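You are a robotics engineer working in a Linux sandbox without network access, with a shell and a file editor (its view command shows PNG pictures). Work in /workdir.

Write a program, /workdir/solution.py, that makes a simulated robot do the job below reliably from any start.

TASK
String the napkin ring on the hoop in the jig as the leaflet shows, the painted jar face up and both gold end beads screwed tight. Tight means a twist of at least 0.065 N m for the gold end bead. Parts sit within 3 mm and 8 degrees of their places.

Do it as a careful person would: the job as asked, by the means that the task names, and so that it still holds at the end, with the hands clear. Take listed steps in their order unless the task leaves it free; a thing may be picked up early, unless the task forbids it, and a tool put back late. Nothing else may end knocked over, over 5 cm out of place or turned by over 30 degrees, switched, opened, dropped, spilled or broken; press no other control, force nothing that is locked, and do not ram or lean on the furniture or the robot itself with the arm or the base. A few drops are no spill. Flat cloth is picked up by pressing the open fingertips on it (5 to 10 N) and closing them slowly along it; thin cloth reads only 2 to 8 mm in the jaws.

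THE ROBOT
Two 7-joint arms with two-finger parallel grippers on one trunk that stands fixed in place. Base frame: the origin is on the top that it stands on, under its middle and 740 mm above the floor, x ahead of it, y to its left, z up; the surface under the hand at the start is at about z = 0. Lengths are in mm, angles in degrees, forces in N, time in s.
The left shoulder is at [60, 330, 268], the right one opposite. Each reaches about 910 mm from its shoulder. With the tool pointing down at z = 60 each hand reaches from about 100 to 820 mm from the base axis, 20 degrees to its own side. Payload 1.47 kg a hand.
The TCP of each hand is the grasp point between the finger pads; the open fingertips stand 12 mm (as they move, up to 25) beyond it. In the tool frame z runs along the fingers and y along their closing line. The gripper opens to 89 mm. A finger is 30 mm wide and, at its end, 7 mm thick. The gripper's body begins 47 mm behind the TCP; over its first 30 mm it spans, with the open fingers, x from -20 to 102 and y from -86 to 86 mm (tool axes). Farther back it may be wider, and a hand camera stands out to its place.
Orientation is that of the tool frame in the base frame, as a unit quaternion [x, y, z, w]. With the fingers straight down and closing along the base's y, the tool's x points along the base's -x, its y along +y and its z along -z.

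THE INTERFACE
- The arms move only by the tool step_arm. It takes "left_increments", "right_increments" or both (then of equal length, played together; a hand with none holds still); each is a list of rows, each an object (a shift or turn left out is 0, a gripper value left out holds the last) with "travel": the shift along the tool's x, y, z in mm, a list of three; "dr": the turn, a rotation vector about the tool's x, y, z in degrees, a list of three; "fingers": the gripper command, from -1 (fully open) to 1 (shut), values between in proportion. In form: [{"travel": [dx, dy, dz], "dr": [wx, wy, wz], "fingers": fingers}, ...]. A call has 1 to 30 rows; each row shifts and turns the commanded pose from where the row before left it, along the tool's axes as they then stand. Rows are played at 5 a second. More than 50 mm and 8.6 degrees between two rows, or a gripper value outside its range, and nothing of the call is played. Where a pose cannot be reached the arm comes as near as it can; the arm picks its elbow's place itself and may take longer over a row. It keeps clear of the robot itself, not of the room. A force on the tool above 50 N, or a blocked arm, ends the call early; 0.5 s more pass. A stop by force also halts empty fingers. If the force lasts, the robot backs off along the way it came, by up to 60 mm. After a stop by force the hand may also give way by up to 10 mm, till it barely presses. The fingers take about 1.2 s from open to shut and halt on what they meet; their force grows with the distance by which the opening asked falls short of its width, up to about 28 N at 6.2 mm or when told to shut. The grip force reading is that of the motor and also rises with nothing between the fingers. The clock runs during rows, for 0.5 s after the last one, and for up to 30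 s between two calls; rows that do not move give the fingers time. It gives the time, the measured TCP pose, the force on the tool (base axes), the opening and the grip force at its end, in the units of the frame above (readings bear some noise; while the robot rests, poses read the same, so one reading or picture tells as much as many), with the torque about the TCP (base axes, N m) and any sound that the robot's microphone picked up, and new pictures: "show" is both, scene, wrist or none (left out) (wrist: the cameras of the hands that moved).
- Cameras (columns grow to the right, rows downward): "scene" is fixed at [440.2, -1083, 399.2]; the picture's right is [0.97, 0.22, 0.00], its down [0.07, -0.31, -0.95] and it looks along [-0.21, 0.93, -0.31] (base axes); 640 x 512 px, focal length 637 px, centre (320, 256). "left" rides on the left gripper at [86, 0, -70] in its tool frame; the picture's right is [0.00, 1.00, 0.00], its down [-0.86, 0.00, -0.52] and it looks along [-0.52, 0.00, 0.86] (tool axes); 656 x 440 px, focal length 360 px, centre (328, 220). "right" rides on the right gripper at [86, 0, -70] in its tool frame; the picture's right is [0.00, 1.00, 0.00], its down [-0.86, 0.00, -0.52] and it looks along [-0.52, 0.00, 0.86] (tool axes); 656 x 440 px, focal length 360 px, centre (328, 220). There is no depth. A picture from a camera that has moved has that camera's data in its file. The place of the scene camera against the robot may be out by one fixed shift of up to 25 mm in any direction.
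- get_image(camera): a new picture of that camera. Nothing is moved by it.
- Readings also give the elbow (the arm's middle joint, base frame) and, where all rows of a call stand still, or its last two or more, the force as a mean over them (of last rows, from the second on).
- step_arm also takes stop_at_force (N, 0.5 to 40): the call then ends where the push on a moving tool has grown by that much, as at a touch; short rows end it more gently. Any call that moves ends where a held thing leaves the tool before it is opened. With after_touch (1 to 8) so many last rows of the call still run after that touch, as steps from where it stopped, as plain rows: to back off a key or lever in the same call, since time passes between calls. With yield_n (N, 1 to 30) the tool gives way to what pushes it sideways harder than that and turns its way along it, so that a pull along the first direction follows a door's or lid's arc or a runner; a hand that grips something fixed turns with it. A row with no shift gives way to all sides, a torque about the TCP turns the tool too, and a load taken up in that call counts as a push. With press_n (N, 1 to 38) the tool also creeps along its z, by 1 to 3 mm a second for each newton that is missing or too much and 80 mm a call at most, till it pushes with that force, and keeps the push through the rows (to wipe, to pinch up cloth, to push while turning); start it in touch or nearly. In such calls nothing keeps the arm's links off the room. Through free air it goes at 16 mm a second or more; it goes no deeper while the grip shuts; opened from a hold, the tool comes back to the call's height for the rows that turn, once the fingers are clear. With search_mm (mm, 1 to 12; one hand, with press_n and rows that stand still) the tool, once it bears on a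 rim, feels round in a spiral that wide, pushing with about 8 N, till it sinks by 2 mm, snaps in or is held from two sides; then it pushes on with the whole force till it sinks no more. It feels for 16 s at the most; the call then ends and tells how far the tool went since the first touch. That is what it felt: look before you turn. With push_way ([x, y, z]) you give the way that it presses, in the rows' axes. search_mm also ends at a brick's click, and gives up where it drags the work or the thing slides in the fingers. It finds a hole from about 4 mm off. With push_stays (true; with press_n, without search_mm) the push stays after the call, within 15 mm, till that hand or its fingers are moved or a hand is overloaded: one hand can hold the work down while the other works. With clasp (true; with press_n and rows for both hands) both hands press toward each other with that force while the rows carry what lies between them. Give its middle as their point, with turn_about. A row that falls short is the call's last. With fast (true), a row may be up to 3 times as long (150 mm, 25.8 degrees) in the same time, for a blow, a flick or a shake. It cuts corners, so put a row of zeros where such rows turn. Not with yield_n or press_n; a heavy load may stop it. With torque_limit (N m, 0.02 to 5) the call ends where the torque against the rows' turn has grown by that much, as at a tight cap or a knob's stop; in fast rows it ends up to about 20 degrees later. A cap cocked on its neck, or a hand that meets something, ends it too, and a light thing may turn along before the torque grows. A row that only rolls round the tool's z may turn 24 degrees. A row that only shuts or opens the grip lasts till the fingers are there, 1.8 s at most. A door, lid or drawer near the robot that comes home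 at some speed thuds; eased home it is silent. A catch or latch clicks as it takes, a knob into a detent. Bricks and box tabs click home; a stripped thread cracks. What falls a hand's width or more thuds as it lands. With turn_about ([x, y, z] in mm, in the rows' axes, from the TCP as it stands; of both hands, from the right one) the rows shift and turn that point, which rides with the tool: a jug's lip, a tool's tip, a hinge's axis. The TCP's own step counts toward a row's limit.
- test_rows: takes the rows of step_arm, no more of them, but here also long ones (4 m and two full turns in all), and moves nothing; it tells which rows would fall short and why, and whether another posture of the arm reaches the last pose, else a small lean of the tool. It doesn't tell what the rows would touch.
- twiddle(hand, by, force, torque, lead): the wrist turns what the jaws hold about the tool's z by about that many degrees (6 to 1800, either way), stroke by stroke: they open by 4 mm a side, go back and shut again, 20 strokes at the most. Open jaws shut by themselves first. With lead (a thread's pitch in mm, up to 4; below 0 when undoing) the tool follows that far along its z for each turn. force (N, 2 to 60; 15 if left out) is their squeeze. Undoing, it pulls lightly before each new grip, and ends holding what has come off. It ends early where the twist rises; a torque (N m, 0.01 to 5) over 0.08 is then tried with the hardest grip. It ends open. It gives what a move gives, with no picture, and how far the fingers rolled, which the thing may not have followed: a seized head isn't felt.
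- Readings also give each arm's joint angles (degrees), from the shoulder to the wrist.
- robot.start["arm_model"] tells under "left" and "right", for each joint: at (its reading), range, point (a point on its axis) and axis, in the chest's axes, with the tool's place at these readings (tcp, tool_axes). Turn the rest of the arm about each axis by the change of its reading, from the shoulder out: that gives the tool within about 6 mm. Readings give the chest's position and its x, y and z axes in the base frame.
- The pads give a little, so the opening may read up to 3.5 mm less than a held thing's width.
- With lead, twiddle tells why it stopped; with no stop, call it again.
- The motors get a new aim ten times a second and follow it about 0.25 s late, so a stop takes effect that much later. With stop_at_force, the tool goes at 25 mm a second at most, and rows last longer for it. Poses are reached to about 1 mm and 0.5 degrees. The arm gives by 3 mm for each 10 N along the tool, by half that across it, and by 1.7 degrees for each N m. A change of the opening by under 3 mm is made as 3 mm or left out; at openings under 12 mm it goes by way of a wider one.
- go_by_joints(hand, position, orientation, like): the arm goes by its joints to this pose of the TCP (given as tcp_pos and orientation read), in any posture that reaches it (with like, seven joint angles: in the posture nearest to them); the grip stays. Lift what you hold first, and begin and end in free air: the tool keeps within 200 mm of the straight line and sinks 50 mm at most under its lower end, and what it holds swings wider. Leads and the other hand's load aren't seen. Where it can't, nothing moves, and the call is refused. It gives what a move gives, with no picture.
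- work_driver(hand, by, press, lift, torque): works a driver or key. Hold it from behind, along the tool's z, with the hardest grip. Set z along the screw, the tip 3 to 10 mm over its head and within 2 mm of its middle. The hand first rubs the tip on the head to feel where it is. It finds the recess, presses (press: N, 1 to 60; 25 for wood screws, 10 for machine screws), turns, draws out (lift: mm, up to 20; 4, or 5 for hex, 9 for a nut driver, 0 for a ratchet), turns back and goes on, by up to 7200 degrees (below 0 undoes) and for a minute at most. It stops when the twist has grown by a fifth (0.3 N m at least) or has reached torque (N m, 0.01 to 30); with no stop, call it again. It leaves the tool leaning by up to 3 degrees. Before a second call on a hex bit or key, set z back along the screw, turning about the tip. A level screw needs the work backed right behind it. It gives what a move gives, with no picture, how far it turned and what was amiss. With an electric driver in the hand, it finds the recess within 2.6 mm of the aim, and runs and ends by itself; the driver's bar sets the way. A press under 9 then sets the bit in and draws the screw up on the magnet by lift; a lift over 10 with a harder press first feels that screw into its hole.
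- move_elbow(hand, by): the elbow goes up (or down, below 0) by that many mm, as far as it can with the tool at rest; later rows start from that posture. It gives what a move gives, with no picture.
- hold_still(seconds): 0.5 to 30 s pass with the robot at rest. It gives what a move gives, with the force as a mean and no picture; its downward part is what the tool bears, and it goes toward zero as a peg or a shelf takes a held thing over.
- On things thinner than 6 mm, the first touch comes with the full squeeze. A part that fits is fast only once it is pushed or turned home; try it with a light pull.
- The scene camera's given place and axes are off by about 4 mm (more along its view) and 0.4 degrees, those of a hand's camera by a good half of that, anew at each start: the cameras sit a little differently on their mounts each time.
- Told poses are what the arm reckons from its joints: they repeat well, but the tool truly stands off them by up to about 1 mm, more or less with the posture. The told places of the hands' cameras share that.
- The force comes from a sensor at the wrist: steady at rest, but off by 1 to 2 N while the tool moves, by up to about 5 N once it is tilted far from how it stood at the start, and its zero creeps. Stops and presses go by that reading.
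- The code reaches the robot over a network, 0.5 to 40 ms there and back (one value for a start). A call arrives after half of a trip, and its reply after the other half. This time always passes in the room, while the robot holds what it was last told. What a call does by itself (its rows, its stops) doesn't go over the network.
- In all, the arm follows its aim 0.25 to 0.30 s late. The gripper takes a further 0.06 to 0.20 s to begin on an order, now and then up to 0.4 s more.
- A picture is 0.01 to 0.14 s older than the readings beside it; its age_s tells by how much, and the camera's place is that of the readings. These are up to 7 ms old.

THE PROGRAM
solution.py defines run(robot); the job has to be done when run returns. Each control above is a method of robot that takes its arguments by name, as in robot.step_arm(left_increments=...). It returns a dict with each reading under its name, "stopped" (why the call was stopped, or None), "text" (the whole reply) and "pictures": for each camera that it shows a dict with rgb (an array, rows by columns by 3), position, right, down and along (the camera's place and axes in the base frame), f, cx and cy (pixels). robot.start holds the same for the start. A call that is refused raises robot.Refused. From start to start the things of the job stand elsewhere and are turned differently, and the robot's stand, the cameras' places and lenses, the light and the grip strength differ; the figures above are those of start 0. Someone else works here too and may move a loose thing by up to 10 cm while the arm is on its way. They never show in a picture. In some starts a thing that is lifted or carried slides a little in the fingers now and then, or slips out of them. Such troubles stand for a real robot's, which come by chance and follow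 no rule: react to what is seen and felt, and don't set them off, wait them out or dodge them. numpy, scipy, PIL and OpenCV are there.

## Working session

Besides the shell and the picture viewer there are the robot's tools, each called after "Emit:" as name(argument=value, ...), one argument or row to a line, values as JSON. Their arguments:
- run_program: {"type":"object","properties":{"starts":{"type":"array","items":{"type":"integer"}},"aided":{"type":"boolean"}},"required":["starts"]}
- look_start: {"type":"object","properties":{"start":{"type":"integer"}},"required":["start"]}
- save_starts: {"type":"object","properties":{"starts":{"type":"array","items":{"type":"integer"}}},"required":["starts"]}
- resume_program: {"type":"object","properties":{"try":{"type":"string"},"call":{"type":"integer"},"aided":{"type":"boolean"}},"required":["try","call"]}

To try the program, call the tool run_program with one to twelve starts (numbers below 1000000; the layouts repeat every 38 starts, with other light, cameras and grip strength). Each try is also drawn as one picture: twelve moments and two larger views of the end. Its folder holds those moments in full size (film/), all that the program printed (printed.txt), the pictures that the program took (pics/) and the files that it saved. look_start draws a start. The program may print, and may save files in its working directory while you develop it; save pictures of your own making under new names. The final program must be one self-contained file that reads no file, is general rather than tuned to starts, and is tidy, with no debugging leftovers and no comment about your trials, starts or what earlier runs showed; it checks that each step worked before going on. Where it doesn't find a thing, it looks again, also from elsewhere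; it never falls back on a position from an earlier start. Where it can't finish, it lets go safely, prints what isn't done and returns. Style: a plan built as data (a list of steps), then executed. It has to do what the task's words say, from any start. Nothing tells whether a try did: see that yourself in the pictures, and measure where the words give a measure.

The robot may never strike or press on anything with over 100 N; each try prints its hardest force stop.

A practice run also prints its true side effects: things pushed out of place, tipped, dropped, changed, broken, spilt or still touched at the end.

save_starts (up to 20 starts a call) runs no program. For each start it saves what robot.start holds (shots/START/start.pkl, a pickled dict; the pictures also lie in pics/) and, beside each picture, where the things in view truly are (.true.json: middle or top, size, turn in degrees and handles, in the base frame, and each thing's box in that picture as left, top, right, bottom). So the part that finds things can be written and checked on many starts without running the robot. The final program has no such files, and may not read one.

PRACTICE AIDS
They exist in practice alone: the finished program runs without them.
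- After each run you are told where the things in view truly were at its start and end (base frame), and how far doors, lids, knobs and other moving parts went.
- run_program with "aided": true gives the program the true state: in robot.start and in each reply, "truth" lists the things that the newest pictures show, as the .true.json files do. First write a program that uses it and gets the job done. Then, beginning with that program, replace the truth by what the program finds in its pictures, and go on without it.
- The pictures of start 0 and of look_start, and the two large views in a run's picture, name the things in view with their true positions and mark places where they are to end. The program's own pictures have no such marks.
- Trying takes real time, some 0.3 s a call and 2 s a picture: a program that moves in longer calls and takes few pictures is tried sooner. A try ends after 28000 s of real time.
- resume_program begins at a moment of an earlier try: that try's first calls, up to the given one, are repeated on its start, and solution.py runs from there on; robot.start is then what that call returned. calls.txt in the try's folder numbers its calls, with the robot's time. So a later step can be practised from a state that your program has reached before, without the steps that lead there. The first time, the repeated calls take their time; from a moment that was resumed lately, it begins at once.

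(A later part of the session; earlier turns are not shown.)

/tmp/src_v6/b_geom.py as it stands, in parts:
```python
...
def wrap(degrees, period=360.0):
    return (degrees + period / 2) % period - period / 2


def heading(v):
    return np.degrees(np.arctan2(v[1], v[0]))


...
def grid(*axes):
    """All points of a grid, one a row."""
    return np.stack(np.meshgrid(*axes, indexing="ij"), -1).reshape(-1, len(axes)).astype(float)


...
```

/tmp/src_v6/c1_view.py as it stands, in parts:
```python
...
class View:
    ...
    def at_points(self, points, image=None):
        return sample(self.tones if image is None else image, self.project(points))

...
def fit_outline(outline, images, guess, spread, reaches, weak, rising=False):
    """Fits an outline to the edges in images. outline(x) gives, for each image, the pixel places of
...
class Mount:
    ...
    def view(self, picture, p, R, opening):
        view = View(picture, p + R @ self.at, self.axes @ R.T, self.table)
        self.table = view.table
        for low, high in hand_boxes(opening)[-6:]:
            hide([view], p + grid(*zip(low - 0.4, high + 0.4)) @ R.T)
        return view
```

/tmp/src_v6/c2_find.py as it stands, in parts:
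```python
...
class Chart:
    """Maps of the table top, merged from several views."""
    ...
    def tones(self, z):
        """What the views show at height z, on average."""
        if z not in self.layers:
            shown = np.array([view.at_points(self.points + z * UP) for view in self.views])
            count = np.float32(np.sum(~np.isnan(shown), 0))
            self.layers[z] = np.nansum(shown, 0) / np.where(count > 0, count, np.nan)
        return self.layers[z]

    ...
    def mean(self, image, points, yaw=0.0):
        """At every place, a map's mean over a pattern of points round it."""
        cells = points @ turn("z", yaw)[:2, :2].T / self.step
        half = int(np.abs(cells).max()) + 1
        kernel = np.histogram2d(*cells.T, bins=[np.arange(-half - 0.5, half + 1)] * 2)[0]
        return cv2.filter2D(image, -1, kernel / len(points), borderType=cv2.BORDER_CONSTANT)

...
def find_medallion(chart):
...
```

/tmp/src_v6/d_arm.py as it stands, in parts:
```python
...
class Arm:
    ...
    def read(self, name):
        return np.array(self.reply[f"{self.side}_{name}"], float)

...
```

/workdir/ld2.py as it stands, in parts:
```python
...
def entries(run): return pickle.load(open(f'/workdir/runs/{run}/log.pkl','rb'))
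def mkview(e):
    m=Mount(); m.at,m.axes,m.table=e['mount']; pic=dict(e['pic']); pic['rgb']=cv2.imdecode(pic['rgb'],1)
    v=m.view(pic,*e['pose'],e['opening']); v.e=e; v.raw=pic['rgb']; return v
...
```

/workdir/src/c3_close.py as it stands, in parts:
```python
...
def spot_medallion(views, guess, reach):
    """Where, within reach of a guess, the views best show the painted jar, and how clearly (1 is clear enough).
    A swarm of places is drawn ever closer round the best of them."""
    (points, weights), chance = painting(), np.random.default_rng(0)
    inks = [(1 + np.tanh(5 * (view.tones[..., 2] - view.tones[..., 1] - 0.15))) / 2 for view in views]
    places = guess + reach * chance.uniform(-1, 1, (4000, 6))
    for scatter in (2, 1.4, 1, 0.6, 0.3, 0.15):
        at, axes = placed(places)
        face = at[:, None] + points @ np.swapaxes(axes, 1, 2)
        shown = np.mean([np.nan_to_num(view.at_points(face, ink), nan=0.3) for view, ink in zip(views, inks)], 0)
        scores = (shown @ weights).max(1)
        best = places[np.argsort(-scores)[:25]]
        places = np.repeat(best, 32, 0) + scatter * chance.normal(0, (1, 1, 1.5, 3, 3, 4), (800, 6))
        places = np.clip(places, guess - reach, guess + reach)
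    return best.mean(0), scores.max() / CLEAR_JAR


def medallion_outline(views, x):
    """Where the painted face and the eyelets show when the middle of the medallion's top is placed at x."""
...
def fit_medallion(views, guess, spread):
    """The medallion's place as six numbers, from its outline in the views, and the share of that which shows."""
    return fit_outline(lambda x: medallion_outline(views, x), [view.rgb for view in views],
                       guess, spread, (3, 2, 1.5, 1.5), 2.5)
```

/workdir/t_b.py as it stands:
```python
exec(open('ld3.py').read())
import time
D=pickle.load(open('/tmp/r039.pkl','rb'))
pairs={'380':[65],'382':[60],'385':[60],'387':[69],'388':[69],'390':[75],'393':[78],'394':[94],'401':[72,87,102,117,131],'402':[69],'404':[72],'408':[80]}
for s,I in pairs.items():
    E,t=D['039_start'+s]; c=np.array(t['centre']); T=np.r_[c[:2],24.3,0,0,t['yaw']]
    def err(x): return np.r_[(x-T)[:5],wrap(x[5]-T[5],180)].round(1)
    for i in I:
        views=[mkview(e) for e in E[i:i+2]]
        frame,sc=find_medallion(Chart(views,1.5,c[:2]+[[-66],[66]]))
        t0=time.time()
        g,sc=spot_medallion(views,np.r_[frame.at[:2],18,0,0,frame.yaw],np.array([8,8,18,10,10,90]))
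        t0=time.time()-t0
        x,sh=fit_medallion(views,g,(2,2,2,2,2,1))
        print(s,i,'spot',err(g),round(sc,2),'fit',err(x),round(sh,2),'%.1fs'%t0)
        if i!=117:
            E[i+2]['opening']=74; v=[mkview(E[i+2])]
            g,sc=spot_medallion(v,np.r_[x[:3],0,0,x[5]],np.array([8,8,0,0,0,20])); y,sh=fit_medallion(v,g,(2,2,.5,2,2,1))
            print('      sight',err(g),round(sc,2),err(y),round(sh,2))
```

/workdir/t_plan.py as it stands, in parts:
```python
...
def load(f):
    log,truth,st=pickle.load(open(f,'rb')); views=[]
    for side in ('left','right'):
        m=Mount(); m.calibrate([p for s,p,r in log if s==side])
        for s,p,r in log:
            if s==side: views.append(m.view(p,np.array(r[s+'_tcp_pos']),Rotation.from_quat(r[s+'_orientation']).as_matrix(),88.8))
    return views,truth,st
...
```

View /workdir/v/a.png

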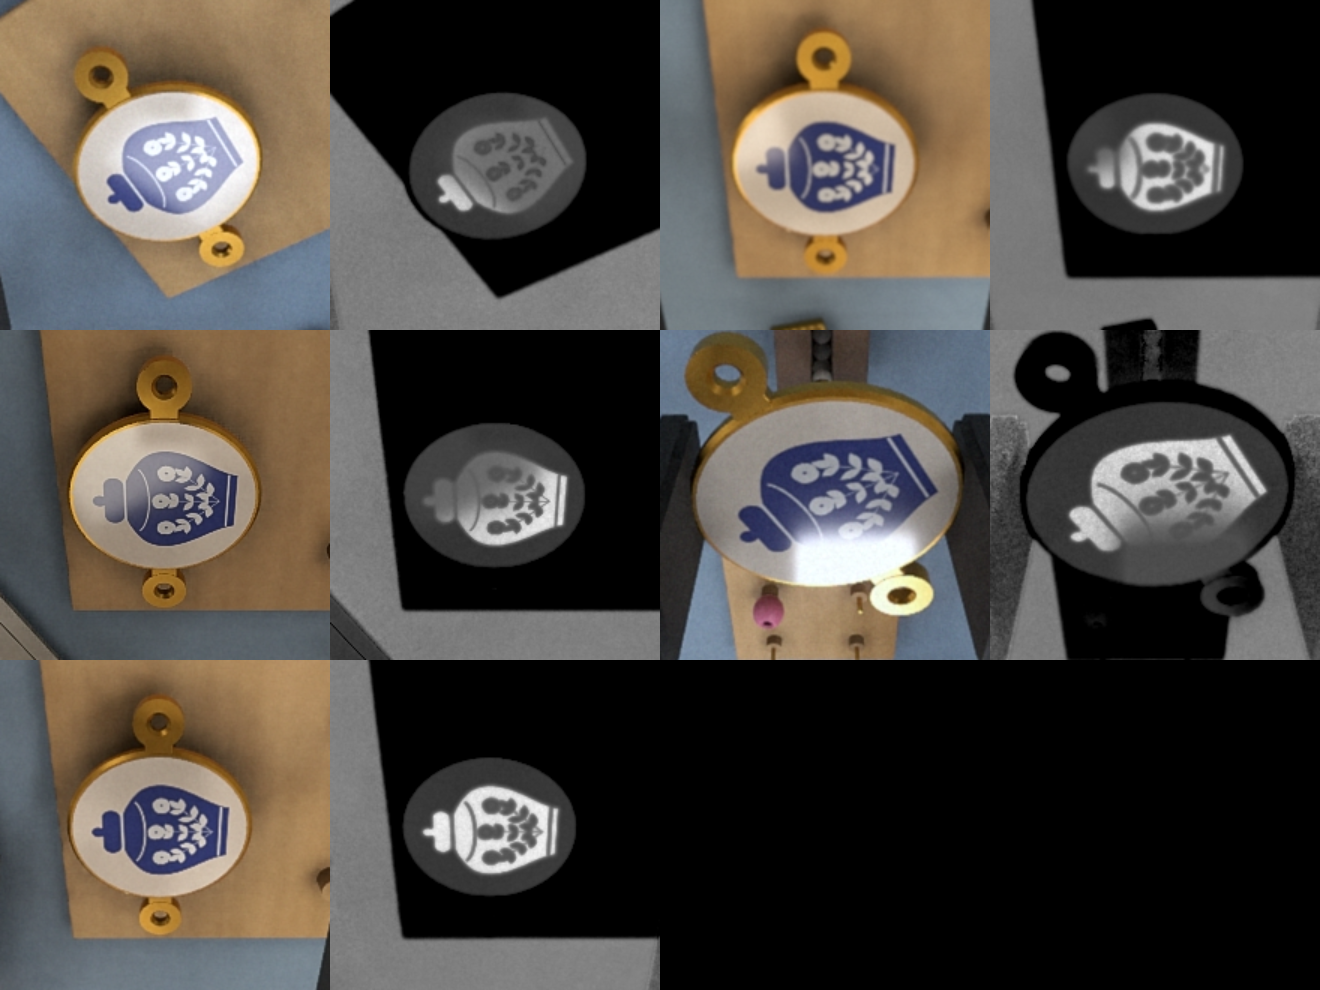

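```bash
cd /workdir && python3 - <<'E'
p='src/c3_close.py'; s=open(p).read()
s=s.replace('''    inks = [(1 + np.tanh(5 * (view.tones[..., 2] - view.tones[..., 1] - 0.15))) / 2 for view in views]
''','''    inks = [np.tanh(3 * (view.tones[..., 2] - view.tones[..., 1] + 0.15)) for view in views]
''')
s=s.replace('''        shown = np.mean([np.nan_to_num(view.at_points(face, ink), nan=0.3) for view, ink in zip(views, inks)], 0)
        scores = (shown @ weights).max(1)
''','''        shown = np.mean([np.nan_to_num(view.at_points(face, ink)) for view, ink in zip(views, inks)], 0)
        scores = (shown @ weights).max(1) / (2 * shown.std(1) + 0.15)
''')
open(p,'w').write(s)
E
cat > t_d.py <<'E'
exec(open('ld3.py').read())
out={}
for f in sorted(glob.glob('runs/0[23]*/log.pkl')):
    run=f.split('/')[1]
    try: E=entries(run)
    except Exception as e: print(run,e); continue
    keep=[dict(e,i=i) for i,e in enumerate(E) if isinstance(e,dict) and (any(w in e['tag'] for w in('medallion','mount','on_hoop')) or ('find_post' in e['tag'] and 'gold' in e['tag']))]
    out[run]=keep; print(run,[(e['i'],e['tag'][:9]) for e in keep][:14])
pickle.dump(out,open('/tmp/meds.pkl','wb'))
E
python3 t_d.py | cut -c1-330; python3 t_b.py | grep -B1 sight | awk '/sight/' | head -20
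```

```text
020_start0 [(71, 'inspect_m'), (72, 'inspect_m'), (73, 'take  Hol'), (74, 'find_post'), (75, 'find_post'), (76, 'find_post'), (77, 'find_post'), (78, 'mount '), (79, 'on_hoop '), (80, 'on_hoop '), (82, 'find_post'), (83, 'find_post'), (90, 'find_post'), (91, 'find_post')]
020_start14 [(76, 'inspect_m'), (77, 'inspect_m'), (78, 'take  Hol'), (79, 'find_post'), (80, 'find_post'), (81, 'find_post'), (82, 'find_post'), (83, 'mount '), (84, 'on_hoop '), (85, 'on_hoop '), (87, 'find_post'), (88, 'find_post'), (95, 'find_post'), (96, 'find_post')]
020_start2 [(60, 'inspect_m'), (61, 'inspect_m'), (62, 'take  Hol'), (63, 'find_post'), (64, 'find_post'), (65, 'find_post'), (66, 'find_post'), (67, 'mount '), (68, 'on_hoop '), (69, 'on_hoop '), (71, 'find_post'), (72, 'find_post'), (79, 'find_post'), (80, 'find_post')]
022_start41 []
022_start42 []
022_start49 []
022_start53 [(63, 'inspect_m'), (64, 'inspect_m'), (65, 'take  Hol'), (66, 'find_post'), (67, 'find_post'), (68, 'find_post'), (69, 'find_post'), (70, 'mount '), (71, 'on_hoop '), (72, 'on_hoop '), (74, 'find_post'), (75, 'find_post'), (82, 'find_post'), (83, 'find_post')]
022_start56 [(128, 'inspect_m'), (129, 'inspect_m'), (130, 'take  Hol'), (131, 'find_post'), (132, 'find_post'), (133, 'find_post'), (134, 'find_post'), (135, 'mount '), (136, 'on_hoop '), (137, 'on_hoop '), (147, 'find_post'), (148, 'find_post'), (163, 'find_post'), (164, 'find_post')]
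022_start58 [(109, 'inspect_m'), (110, 'inspect_m'), (111, 'take  Hol'), (112, 'find_post'), (113, 'find_post'), (114, 'find_post'), (115, 'find_post'), (116, 'mount '), (117, 'on_hoop '), (118, 'on_hoop '), (128, 'find_post'), (129, 'find_post'), (144, 'find_post'), (145, 'find_post')]
022_start65 [(90, 'inspect_m'), (91, 'inspect_m'), (92, 'take  Hol'), (93, 'find_post'), (94, 'find_post'), (95, 'find_post'), (96, 'find_post'), (97, 'mount '), (98, 'on_hoop '), (99, 'on_hoop '), (109, 'find_post'), (110, 'find_post'), (125, 'find_post'), (126, 'find_post')]
022_start68 []
025_start58 []
026_start49 []
026_start58 []
027_start49 []
027_start58 []
029_start41 [(75, 'inspect_m'), (76, 'inspect_m'), (77, 'take  Hol'), (78, 'find_post'), (79, 'find_post'), (80, 'find_post'), (81, 'find_post'), (82, 'mount '), (83, 'on_hoop '), (84, 'on_hoop '), (86, 'find_post'), (87, 'find_post'), (94, 'find_post'), (95, 'find_post')]
029_start42 [(89, 'inspect_m'), (90, 'inspect_m'), (91, 'take  Hol'), (92, 'find_post'), (93, 'find_post'), (94, 'find_post'), (95, 'find_post'), (96, 'mount '), (97, 'on_hoop '), (98, 'on_hoop '), (100, 'find_post'), (101, 'find_post'), (108, 'find_post'), (109, 'find_post')]
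029_start49 [(87, 'inspect_m'), (88, 'inspect_m'), (89, 'take  Hol'), (90, 'inspect_m'), (91, 'inspect_m'), (92, 'take  Hol'), (93, 'find_post'), (94, 'find_post'), (95, 'find_post'), (96, 'find_post'), (97, 'mount '), (98, 'on_hoop '), (99, 'on_hoop '), (109, 'find_post')]
029_start50 [(71, 'inspect_m'), (72, 'inspect_m'), (73, 'inspect_m'), (74, 'inspect_m'), (75, 'take  Hol'), (76, 'find_post'), (77, 'find_post'), (78, 'find_post'), (79, 'find_post'), (80, 'mount '), (81, 'on_hoop '), (82, 'on_hoop '), (84, 'find_post'), (85, 'find_post')]
029_start56 [(98, 'inspect_m'), (99, 'inspect_m'), (100, 'take  Hol'), (101, 'find_post'), (102, 'find_post'), (103, 'find_post'), (104, 'find_post'), (105, 'mount '), (106, 'on_hoop '), (107, 'on_hoop '), (117, 'find_post'), (118, 'find_post'), (133, 'find_post'), (134, 'find_post')]
029_start63 [(96, 'inspect_m'), (97, 'inspect_m'), (98, 'take  Hol'), (99, 'inspect_m'), (100, 'inspect_m'), (101, 'take  Hol'), (102, 'find_post'), (103, 'find_post'), (104, 'find_post'), (105, 'find_post'), (106, 'mount '), (107, 'on_hoop '), (108, 'on_hoop '), (118, 'find_post')]
029_start68 []
029_start71 [(81, 'inspect_m'), (82, 'inspect_m'), (83, 'take  Hol'), (84, 'find_post'), (85, 'find_post'), (86, 'find_post'), (87, 'find_post'), (88, 'mount '), (89, 'on_hoop '), (90, 'on_hoop '), (100, 'find_post'), (101, 'find_post'), (116, 'find_post'), (117, 'find_post')]
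035_start23 [(66, 'inspect_m'), (67, 'inspect_m'), (68, 'take  Hol'), (69, 'find_post'), (70, 'find_post'), (71, 'find_post'), (72, 'find_post'), (73, 'mount '), (74, 'on_hoop '), (75, 'on_hoop '), (76, 'inspect_m'), (77, 'inspect_m'), (78, 'take  Hol'), (79, 'find_post')]
035_start29 [(66, 'inspect_m'), (67, 'inspect_m'), (68, 'take  Hol'), (69, 'find_post'), (70, 'find_post'), (71, 'find_post'), (72, 'find_post'), (73, 'mount '), (74, 'on_hoop '), (75, 'on_hoop '), (76, 'inspect_m'), (77, 'inspect_m'), (78, 'take  Hol'), (79, 'find_post')]
035_start34 [(63, 'inspect_m'), (64, 'inspect_m'), (65, 'take  Hol'), (66, 'find_post'), (67, 'find_post'), (68, 'find_post'), (69, 'find_post'), (70, 'mount '), (71, 'on_hoop '), (72, 'on_hoop '), (74, 'find_post'), (75, 'find_post'), (82, 'find_post'), (83, 'find_post')]
035_start35 []
035_start36 [(62, 'inspect_m'), (63, 'inspect_m'), (64, 'take  Hol'), (65, 'find_post'), (66, 'find_post'), (67, 'find_post'), (68, 'find_post'), (69, 'mount '), (70, 'on_hoop '), (71, 'on_hoop '), (73, 'find_post'), (74, 'find_post'), (81, 'find_post'), (82, 'find_post')]
035_start37 [(66, 'inspect_m'), (67, 'inspect_m'), (68, 'take  Hol'), (69, 'find_post'), (70, 'find_post'), (71, 'find_post'), (72, 'find_post'), (73, 'mount '), (74, 'on_hoop '), (75, 'on_hoop '), (77, 'find_post'), (78, 'find_post'), (85, 'find_post'), (86, 'find_post')]
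035_start42 []
035_start68 [(71, 'inspect_m'), (72, 'inspect_m'), (73, 'take  Hol'), (74, 'find_post'), (75, 'find_post'), (76, 'find_post'), (77, 'find_post'), (78, 'mount '), (79, 'on_hoop '), (80, 'on_hoop '), (82, 'find_post'), (83, 'find_post'), (90, 'find_post'), (91, 'find_post')]
038_start1 [(74, 'inspect_m'), (75, 'inspect_m'), (76, 'take  Hol'), (77, 'find_post'), (78, 'find_post'), (79, 'find_post'), (80, 'find_post'), (81, 'mount '), (82, 'on_hoop '), (83, 'on_hoop '), (85, 'find_post'), (86, 'find_post'), (93, 'find_post'), (94, 'find_post')]
038_start16 [(76, 'inspect_m'), (77, 'inspect_m'), (78, 'take  Hol'), (79, 'find_post'), (80, 'find_post'), (81, 'find_post'), (82, 'find_post'), (83, 'mount '), (84, 'on_hoop '), (85, 'on_hoop '), (87, 'find_post'), (88, 'find_post'), (99, 'find_post'), (100, 'find_post')]
038_start17 [(63, 'inspect_m'), (64, 'inspect_m'), (65, 'take  Hol'), (66, 'find_post'), (67, 'find_post'), (68, 'find_post'), (69, 'find_post'), (70, 'mount '), (71, 'on_hoop '), (72, 'on_hoop '), (74, 'find_post'), (75, 'find_post'), (82, 'find_post'), (83, 'find_post')]
038_start19 [(88, 'inspect_m'), (89, 'inspect_m'), (90, 'take  Hol'), (91, 'find_post'), (92, 'find_post'), (93, 'find_post'), (94, 'find_post'), (95, 'mount '), (96, 'on_hoop '), (97, 'on_hoop '), (99, 'find_post'), (100, 'find_post'), (107, 'find_post'), (108, 'find_post')]
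038_start26 [(60, 'inspect_m'), (61, 'inspect_m'), (62, 'take  Hol'), (63, 'find_post'), (64, 'find_post'), (65, 'find_post'), (66, 'find_post'), (67, 'mount '), (68, 'on_hoop '), (69, 'on_hoop '), (71, 'find_post'), (72, 'find_post'), (79, 'find_post'), (80, 'find_post')]
038_start31 [(75, 'inspect_m'), (76, 'inspect_m'), (77, 'take  Hol'), (78, 'find_post'), (79, 'find_post'), (80, 'find_post'), (81, 'find_post'), (82, 'mount '), (83, 'on_hoop '), (84, 'on_hoop '), (86, 'find_post'), (87, 'find_post'), (94, 'find_post'), (95, 'find_post')]
038_start35 [(66, 'inspect_m'), (67, 'inspect_m'), (68, 'take  Hol'), (69, 'find_post'), (70, 'find_post'), (71, 'find_post'), (72, 'find_post'), (73, 'mount '), (74, 'on_hoop '), (75, 'on_hoop '), (77, 'find_post'), (78, 'find_post'), (85, 'find_post'), (86, 'find_post')]
038_start42 [(69, 'inspect_m'), (70, 'inspect_m'), (71, 'take  Hol'), (72, 'find_post'), (73, 'find_post'), (74, 'find_post'), (75, 'find_post'), (76, 'mount '), (77, 'on_hoop '), (78, 'on_hoop '), (80, 'find_post'), (81, 'find_post'), (88, 'find_post'), (89, 'find_post')]
038_start6 [(102, 'inspect_m'), (103, 'inspect_m'), (104, 'take  Hol'), (105, 'find_post'), (106, 'find_post'), (107, 'find_post'), (108, 'find_post'), (109, 'mount '), (110, 'on_hoop '), (111, 'on_hoop '), (113, 'find_post'), (114, 'find_post'), (121, 'find_post'), (122, 'find_post')]
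038_start9 [(63, 'inspect_m'), (64, 'inspect_m'), (65, 'take  Hol'), (66, 'find_post'), (67, 'find_post'), (68, 'find_post'), (69, 'find_post'), (70, 'mount '), (71, 'on_hoop '), (72, 'on_hoop '), (74, 'find_post'), (75, 'find_post'), (82, 'find_post'), (83, 'find_post')]
      sight [-0.1 -1.   3.4  0.   0.  -0.3] 1.41 [-0.8 -0.7  3.   0.6  1.9 -0.9] 0.8
      sight [0.4 2.5 3.5 0.  0.  0.3] 1.53 [ 0.1  1.9  3.2 -0.9 -1.4  0.3] 0.76
      sight [-0.9 -0.6 -0.7  0.   0.   0.6] 1.53 [-1.3 -0.5 -0.9 -0.2 -0.2  0.7] 0.9
      sight [ 0.8 -0.1 -0.1  0.   0.   0.2] 1.53 [ 0.5 -0.1 -0.2  0.4 -0.2  0.2] 0.91
      sight [-0.9 -1.2  0.4  0.   0.   0.2] 1.53 [-1.2 -0.9  0.2 -0.1 -0.4  0.2] 0.89
      sight [ 0.2 -0.3  2.1  0.   0.  -0. ] 1.54 [-0.2 -0.   1.9  1.   0.9 -0. ] 0.79
      sight [-1.1  1.4 -2.4  0.   0.  -0.9] 1.49 [-1.3  1.3 -2.2  0.1 -1.2 -0.6] 0.8
      sight [-0.2  2.4  1.6  0.   0.  -0. ] 1.54 [-0.5  1.9  1.4  0.  -0.8  0. ] 0.79
      sight [-3.2  1.2  0.2  0.   0.   0.5] 1.53 [-3.   0.2  0.1  0.8 -0.6  0.4] 0.82
      sight [-2.8  0.8  0.4  0.   0.   0.5] 1.53 [-3.   0.3  0.1  0.4 -0.9  0.7] 0.78
      sight [-2.5  1.7  1.3  0.   0.   0.5] 1.53 [-2.8  1.1  1.1  0.9 -1.2  0.8] 0.7
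      sight [-2.1  1.1  1.3  0.   0.   0.5] 1.52 [-2.4  0.4  1.1  0.9 -1.5  0.6] 0.63
      sight [ 0.4 -1.6  1.9  0.   0.   0.3] 1.46 [ 0.3 -1.4  1.7  0.4  0.7  0.3] 0.78
      sight [-0.6  0.5 -0.4  0.   0.  -0.2] 1.53 [-0.9  0.2 -0.5 -0.4 -0.6  0.1] 0.96
      sight [-0.6  1.1 -0.2  0.   0.   0.4] 1.33 [-0.6  0.9 -0.2 -0.5 -0.2 -0.2] 0.8
```

```bash
cd /workdir && cat > t_d.py <<'E'
exec(open('ld3.py').read())
M=pickle.load(open('/tmp/meds.pkl','rb'))
def old_fit(views, guess, spread, changes):
    def fit(start, reaches):
        return fit_outline(lambda x: medallion_outline(views, x), [view.rgb for view in views], start, spread, reaches, 2.5)
    best, _ = max((fit(guess + change, (7, 4, 2)) for change in changes), key=lambda found: found[1])
    return fit(best, (2, 1.5))
def tr(es):
    for e in es:
        for t in e['truth'] or []:
            if t['name']=='jar medallion': return np.r_[t['centre'][:2],t['centre'][2]+2.2,0,0,t['yaw']],t['tilt']
    return None,None
def f(x,T): return ' '.join('%5.1f'%a for a in np.r_[(x-T)[:5],wrap(x[5]-T[5],180)])
res={k:[] for k in('insp','sight','mount','hoop','gold')}
for run,E in M.items():
    i=0
    while i<len(E):
        tag=E[i]['tag']; two=tag[:6] in('inspec','on_hoo','find_p'); es=E[i:i+1+two]; i+=1+two
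        if tag.startswith('find_post') and 'medallion' in tag: continue
        T,tl=tr(es)
        if T is None: continue
        V=[mkview(e) for e in es]; name=f"{run} {es[0]['i']:3d} t{tl:<3}"
        if tag.startswith('inspect'):
            frame,_=find_medallion(Chart(V,1.5,T[:2]+[[-66],[66]]))
            g,c=spot_medallion(V,np.r_[frame.at[:2],18,0,0,frame.yaw],np.array([8,8,18,15,15,90])); x,sh=fit_medallion(V,g,(2,2,2,2,2,1))
            res['insp'].append(f"{name} spot {f(g,T)} {c:.2f} | fit {f(x,T)} {sh:.2f}")
        elif tag.startswith('take'):
            g,c=spot_medallion(V,T,np.array([8,8,0,0,0,20])); x,sh=fit_medallion(V,g,(2,2,.5,2,2,1))
            res['sight'].append(f"{name} spot {f(g,T)} {c:.2f} | fit {f(x,T)} {sh:.2f}")
        elif tag.startswith('mount'):
            p,R=es[0]['pose']; G=np.r_[p+R[:,2]*11.4,0,0,heading(R[:,0])]
            o,so=old_fit(V,G,(1, 1, 3, 2, 6, 8),grid([0], [0], [-6, -3, 0, 3], [0], [-8, 0, 8], [-12, -6, 0, 6, 12]))
            g,c=spot_medallion(V,G,np.array([5,5,9,4,25,50])); x,sh=fit_medallion(V,g,(1,1,3,2,6,2))
            res['mount'].append(f"{name} spot {f(g,G)} {c:.2f} | fit {f(x,G)} {sh:.2f} | old {f(o,G)} {so:.2f}")
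        else:
            k='hoop' if tag.startswith('on_hoop') else 'gold'
            G=np.r_[T[:2],74.8,0,0,T[5]]
            g,c=spot_medallion(V,G,np.array([5,5,5,18,9,20])); x,sh=fit_medallion(V,g,(2,2,2,4,2,2))
            res[k].append(f"{name} z{T[2]:.0f} spot {f(g,G)} {c:.2f} | fit {f(x,G)} {sh:.2f}")
for k in res: open(f'/tmp/res_{k}.txt','w').write('\n'.join(res[k])+'\n')
E
time python3 t_d.py; cat /tmp/res_insp.txt /tmp/res_mount.txt
```

```text
020_start0  71 t0   spot   1.0  -0.1   1.2  -1.5   2.3  -0.7 1.49 | fit   0.8   0.0   0.4   0.3   0.1  -0.3 0.66
020_start14  76 t0   spot   0.5   0.9   1.2   1.2  -1.3   0.1 1.50 | fit   0.8   0.4   0.1   0.5   0.1  -0.2 0.85
020_start2  60 t0   spot  -0.3  -0.1   0.4   2.0  -1.0  -0.2 1.47 | fit  -0.1  -0.5  -0.6   0.6   0.1  -0.3 0.77
022_start53  63 t0   spot   0.0  -0.0   1.4   2.6  -2.2   0.3 1.51 | fit   0.4   0.7  -0.2   0.4  -1.6   0.0 0.65
022_start56 128 t0   spot  -0.2  -0.1   0.7  -2.1   1.8  -0.0 1.53 | fit  -0.2  -0.2  -0.2   0.5  -0.1   0.3 0.89
022_start58 109 t0   spot  -0.1  -0.6   1.7   2.1   3.2  -0.4 1.49 | fit  -0.0  -0.1  -0.0   2.0   0.7  -0.0 0.73
022_start65  90 t0   spot   0.3   0.0   0.4   0.4   5.2  -0.6 1.53 | fit  -0.1  -0.6  -1.1  -0.0   0.9  -0.6 0.85
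029_start41  75 t0   spot  -0.6  -0.4   0.5   1.4  -2.0   0.1 1.48 | fit  -0.3   0.0   0.4   1.8   0.3   0.3 0.66
029_start42  89 t0   spot   0.0   0.5  -0.2  -3.0  -2.0  -0.2 1.52 | fit  -0.2   0.4  -0.5  -1.5   0.2   0.2 0.73
029_start49  87 t0   spot  -0.2   0.1   0.4  -1.8   6.4  -0.7 1.53 | fit  -0.4  -0.0  -0.1   1.5   0.9  -0.4 0.92
029_start49  90 t0   spot  -0.3   0.2   1.3  -2.6   0.8   0.1 1.51 | fit  -0.8   0.6   1.1   0.3   0.7  -0.3 0.68
029_start50  71 t0   spot   0.4  -0.3   0.7   0.7  -1.1  -0.2 1.54 | fit   0.5   0.3  -0.3   0.5   0.3  -0.1 0.81
029_start50  73 t0   spot   0.1  -0.3   0.8   0.1  -1.3  -0.3 1.53 | fit   0.4   0.2  -0.1  -0.0   0.2  -0.1 0.80
029_start56  98 t0   spot   0.1  -0.1   0.8  -1.0   1.3   0.1 1.52 | fit   0.0  -0.3   0.1   0.1  -0.2   0.2 0.80
029_start63  96 t0   spot   0.8   0.2   2.9  -0.6  -2.2   0.6 1.52 | fit   0.2   0.2   0.5   2.5   0.1   0.3 0.89
029_start63  99 t0   spot   0.3   0.2   1.8  -1.1   0.1   0.2 1.53 | fit   0.3   0.4   1.0  -1.0  -0.1  -0.0 0.86
029_start71  81 t0   spot   0.3  -0.3   1.4   1.1   1.7  -0.1 1.53 | fit  -0.2  -0.7   0.5   2.4  -0.1   0.4 0.86
035_start23  66 t0   spot  -0.1  -1.0   1.3   0.4  -3.1  -0.8 1.51 | fit  -0.3  -0.5   0.8   1.2  -0.3  -0.6 0.73
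035_start23  76 t0   spot   0.2  -0.7   0.8   0.3   0.0  -0.0 1.52 | fit   0.4  -1.1   0.5   0.8  -0.2  -0.0 0.91
035_start29  66 t0   spot   0.4  -0.3   2.2   0.1  -2.7   0.4 1.49 | fit   0.2   0.6   0.6   0.0  -0.8   1.0 0.77
035_start29  76 t0   spot  -0.0   0.0   0.9   0.1  -0.5   0.5 1.50 | fit   0.2  -0.5   0.5   1.0   0.2   0.1 0.72
035_start34  63 t0   spot   0.7   1.0   1.6  -2.4   1.7   0.6 1.53 | fit   0.3   0.6   0.1   0.1  -0.2   0.5 0.84
035_start36  62 t0   spot   0.6   0.4   0.0   2.0   2.0  -0.8 1.53 | fit   0.2   0.1  -0.1   0.6   0.0  -0.4 0.90
035_start37  66 t0   spot   1.1   0.0   0.6   0.5   2.2  -0.2 1.53 | fit   1.0  -0.4   0.3  -0.8   0.3  -0.5 0.68
035_start68  71 t0   spot   0.2   0.6   1.8   1.4   3.1  -0.2 1.53 | fit  -0.4   0.4   0.9   1.8   1.0   0.3 0.76
038_start1  74 t0   spot  -1.1  -0.6   1.0   0.4  -0.6  -0.1 1.54 | fit  -0.9   0.2   0.2   0.5   0.2   0.1 0.83
038_start16  76 t0   spot   0.2  -0.3   1.0   0.4   3.2  -0.6 1.52 | fit   0.0   0.1   0.1   0.3   0.4  -0.2 0.79
038_start17  63 t0   spot  -0.4  -0.7   2.0  -1.1  -2.3   0.2 1.48 | fit  -0.4  -1.0   1.1   1.4  -0.4   0.2 0.90
038_start19  88 t0   spot   0.1  -0.3   2.1  -0.8  -1.2  -0.1 1.54 | fit   0.1  -0.0   0.3   0.4   0.9  -0.5 0.74
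038_start26  60 t0   spot  -0.1  -0.2   0.8  -0.6   4.4  -0.3 1.50 | fit   0.0  -0.9  -0.5   1.3   1.2   0.1 0.65
038_start31  75 t0   spot   0.8   0.1   0.8  -0.1   2.1  -0.6 1.52 | fit   1.1   0.7   0.5   0.5  -0.5  -0.5 0.77
038_start35  66 t0   spot   1.0   0.0   1.4  -0.6  -2.4  -1.3 1.54 | fit   0.2  -0.4   0.9  -1.0   0.4  -1.4 0.81
038_start42  69 t0   spot   0.2   0.3   0.7  -1.6  -0.7  -0.1 1.50 | fit  -0.3   0.2   0.0   0.5  -0.4  -0.1 0.80
038_start6 102 t0   spot  -0.0   0.1   0.4  -0.7  -1.5   0.2 1.52 | fit  -0.1   0.5   0.1   1.3   0.0   0.3 0.80
038_start9  63 t0   spot  -0.2   1.4   1.0  -1.7  -2.7   0.1 1.54 | fit  -0.2   1.1   0.0  -0.1  -0.6   0.1 0.78
020_start0  78 t0   spot   1.1  -0.4  -2.2  -0.0  -2.1   0.2 1.41 | fit   0.9  -0.9  -1.2   0.0  -0.8   0.1 0.70 | old  -0.1   0.1  -2.9  -1.0   0.2   0.0 0.70
020_start14  83 t0   spot   1.6   0.4  -1.0   1.4  -2.1  -1.5 1.31 | fit   1.5  -0.1  -0.5   0.5  -1.2  -0.4 0.70 | old  -0.3  -0.2  -2.4  -0.4  -0.0  -0.5 0.66
020_start2  67 t0   spot   1.6   0.5  -1.3  -0.2  -1.2   0.2 1.40 | fit   1.5   0.0  -0.9  -0.1  -0.7   0.0 0.67 | old  -0.5  -0.1  -3.0  -0.7   0.6  -0.1 0.70
022_start53  70 t1   spot   1.4  -0.3  -1.1  -0.3   0.4  -0.5 1.54 | fit   1.2  -0.0  -1.3   0.5  -0.6   0.2 0.71 | old  -0.6   0.1  -3.2  -0.9   0.4   0.3 0.72
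022_start56 135 t1   spot   1.6  -1.1  -1.4   1.6  -0.6  -1.1 1.38 | fit   1.1  -1.1  -1.2   0.8  -1.1  -0.3 0.68 | old  -0.6   0.3  -3.6  -0.0   0.4  -0.5 0.63
022_start58 116 t0   spot   1.3  -0.4  -1.3  -0.0   0.1  -0.2 1.54 | fit   1.2   0.2  -1.4  -1.3  -0.7  -0.1 0.70 | old  -0.6   0.1  -3.2  -0.2   0.4  -0.1 0.68
022_start65  97 t0   spot   0.5  -1.6  -1.2  -0.9  -1.6   0.7 1.36 | fit   0.1  -1.9  -0.4   0.0  -1.0   0.0 0.68 | old  -0.1  -0.1  -2.3  -0.5   0.1  -0.1 0.70
029_start41  82 t0   spot   1.4  -0.4  -2.1  -0.5   0.3  -0.3 1.54 | fit   1.1   0.1  -2.3  -1.4  -0.6  -0.1 0.71 | old  -0.9  -0.0  -4.5   0.1   0.6  -0.1 0.72
029_start42  96 t0   spot   0.3  -1.3  -2.5   0.5  -0.1  -0.9 1.37 | fit  -0.0  -1.4  -2.0   0.2  -0.3  -0.5 0.68 | old  -0.1  -0.1  -3.4  -0.1   0.7  -0.5 0.68
029_start49  97 t0   spot   1.9  -1.1  -5.4  -0.7  -1.5   0.6 1.45 | fit   1.6  -1.6  -4.5  -0.1  -0.9  -0.1 0.71 | old   1.0  -0.9  -5.5  -0.3  -0.3   0.1 0.70
029_start50  80 t0   spot  -1.7  -0.4  -1.1  -0.8  -0.6   0.8 1.39 | fit  -1.5  -0.0  -0.8  -0.2  -0.6  -0.2 0.66 | old   0.1   0.1  -2.5  -0.9   0.6  -0.4 0.67
029_start56 105 t0   spot   1.8  -1.2  -1.1   0.3  -1.0  -0.3 1.39 | fit   1.5  -1.6  -0.4   0.2  -1.1  -0.0 0.66 | old  -0.1  -0.1  -2.8  -0.4   0.4  -0.2 0.68
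029_start63 106 t0   spot  -0.1  -0.6  -5.5   1.7  -0.5  -1.2 1.43 | fit   0.4  -0.6  -4.6   0.6  -0.9   0.1 0.73 | old   0.5  -0.6  -4.4   0.3  -1.0   0.1 0.71
029_start71  88 t0   spot   1.4  -0.7  -2.5   0.0  -1.7   0.3 1.43 | fit   0.8  -0.5  -2.9  -1.5  -0.7   0.1 0.66 | old  -0.6   0.5  -4.7  -0.4   0.2  -0.1 0.68
035_start23  73 t3   spot   1.8  -0.3   3.4  -3.5   0.6   6.1 1.53 | fit   1.4  -0.1   3.1  -3.8  -0.5   6.2 0.68 | old   1.1  -0.0   2.2  -2.7   0.6   6.5 0.73
035_start23  83 t0   spot   1.5   0.5  -4.9   0.3   0.0  -0.3 1.54 | fit   0.8  -0.0  -6.1   0.2   0.3  -0.1 0.71 | old  -0.6   0.0  -7.1   0.1   0.3  -0.1 0.74
035_start29  73 t1   spot   0.9  -0.5   2.3   0.6   0.8   5.4 1.52 | fit   0.4  -0.1   1.5   0.8   0.2   5.2 0.66 | old   0.2  -0.1   1.3   0.8   0.4   5.2 0.68
035_start29  83 t0   spot   0.7   0.4  -5.7   0.3   0.9   0.2 1.54 | fit  -0.5  -0.0  -7.1   0.2   0.5   0.2 0.74 | old  -0.7  -0.0  -7.4   0.2   0.7   0.2 0.74
035_start34  70 t0   spot   0.8  -0.2   0.6  -0.0  -0.4   0.1 1.39 | fit   0.5  -0.7   1.3   0.6  -1.0  -0.0 0.70 | old   0.5  -0.7   1.2   0.9  -0.9  -0.0 0.70
035_start36  69 t0   spot   0.8  -0.1   1.0  -0.7  -0.9   0.1 1.41 | fit   0.6  -0.3   1.0  -2.1  -0.3   0.0 0.67 | old   0.6  -0.3   0.9  -2.2  -0.2  -0.0 0.66
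035_start37  73 t1   spot   1.4  -0.7   1.7  -1.8  -0.0   1.4 1.39 | fit   1.4  -1.4   2.6  -0.6  -1.0   0.4 0.66 | old   1.0  -1.1   1.7   1.5  -0.2   0.4 0.67
035_start68  78 t0   spot   0.4   0.2  -0.1  -0.3  -0.8   1.0 1.41 | fit  -0.0  -0.1   0.2   0.1  -1.0   0.6 0.62 | old  -0.1   0.1   0.1   0.2  -0.9   0.6 0.60
038_start1  81 t0   spot   1.0  -0.3   0.9  -0.9   0.4   0.3 1.54 | fit   0.3  -0.1   0.3  -0.7   0.1  -0.3 0.63 | old  -0.1  -0.1  -0.2  -0.4   0.4  -0.3 0.70
038_start16  83 t1   spot   0.8   0.1  -0.0   0.2   1.1  -0.7 1.53 | fit  -0.3  -0.2  -1.1  -0.7   0.5   0.3 0.72 | old  -0.4  -0.3  -1.3  -0.8   0.7   0.3 0.72
038_start17  70 t0   spot   0.8   0.5   0.0  -0.6   0.6   1.0 1.36 | fit   0.9   0.1   0.5  -0.5  -0.6   0.4 0.61 | old  -0.2  -0.1  -0.7  -0.9   0.1   0.1 0.71
038_start19  95 t0   spot   1.5  -0.8   1.0  -1.0  -0.1   1.5 1.36 | fit   1.0  -1.0   1.3  -0.4  -0.5   0.5 0.66 | old  -0.3   0.1  -0.4  -0.9   0.5   0.3 0.67
038_start26  67 t0   spot   1.5  -1.0   1.4  -0.3  -1.7  -0.3 1.35 | fit   1.1  -1.0   1.9  -0.3  -0.9  -0.6 0.63 | old  -0.2  -0.0   0.1  -0.9   0.2  -1.0 0.66
038_start31  82 t0   spot   0.9  -0.3   0.7  -1.4   1.0  -7.6 1.53 | fit   0.6   0.1   0.4  -1.0  -0.1  -8.1 0.67 | old  -0.2   0.1  -0.5  -0.3   0.4  -8.3 0.71
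038_start35  73 t0   spot   0.7  -0.1  -0.2  -0.6   0.1   0.5 1.39 | fit   0.3  -0.4   0.1   0.6  -0.4   0.7 0.76 | old   0.2  -0.4   0.1   0.7  -0.3   0.7 0.77
038_start42  76 t4   spot   0.6  -0.9   2.5  -3.3   1.2   1.0 1.37 | fit  -0.0  -1.0   2.7  -4.6  -0.0   1.4 0.63 | old  -0.0  -0.9   2.6  -4.7   0.0   1.4 0.63
038_start6 109 t0   spot   0.9  -0.5   0.9   0.4   1.0  -0.2 1.53 | fit   0.8   0.1   0.9  -0.9  -0.5  -0.0 0.70 | old  -1.0   0.0  -0.9   0.1   0.4   0.0 0.74
038_start9  70 t1   spot   2.0   0.4   2.6   2.4  -1.8  -6.0 1.34 | fit   1.7  -0.1   3.0   1.2  -0.9  -5.2 0.66 | old  -0.0   0.0   1.1   0.2   0.3  -5.3 0.63
real	2m33.589s
user	2m49.371s
sys	0m11.795s
```

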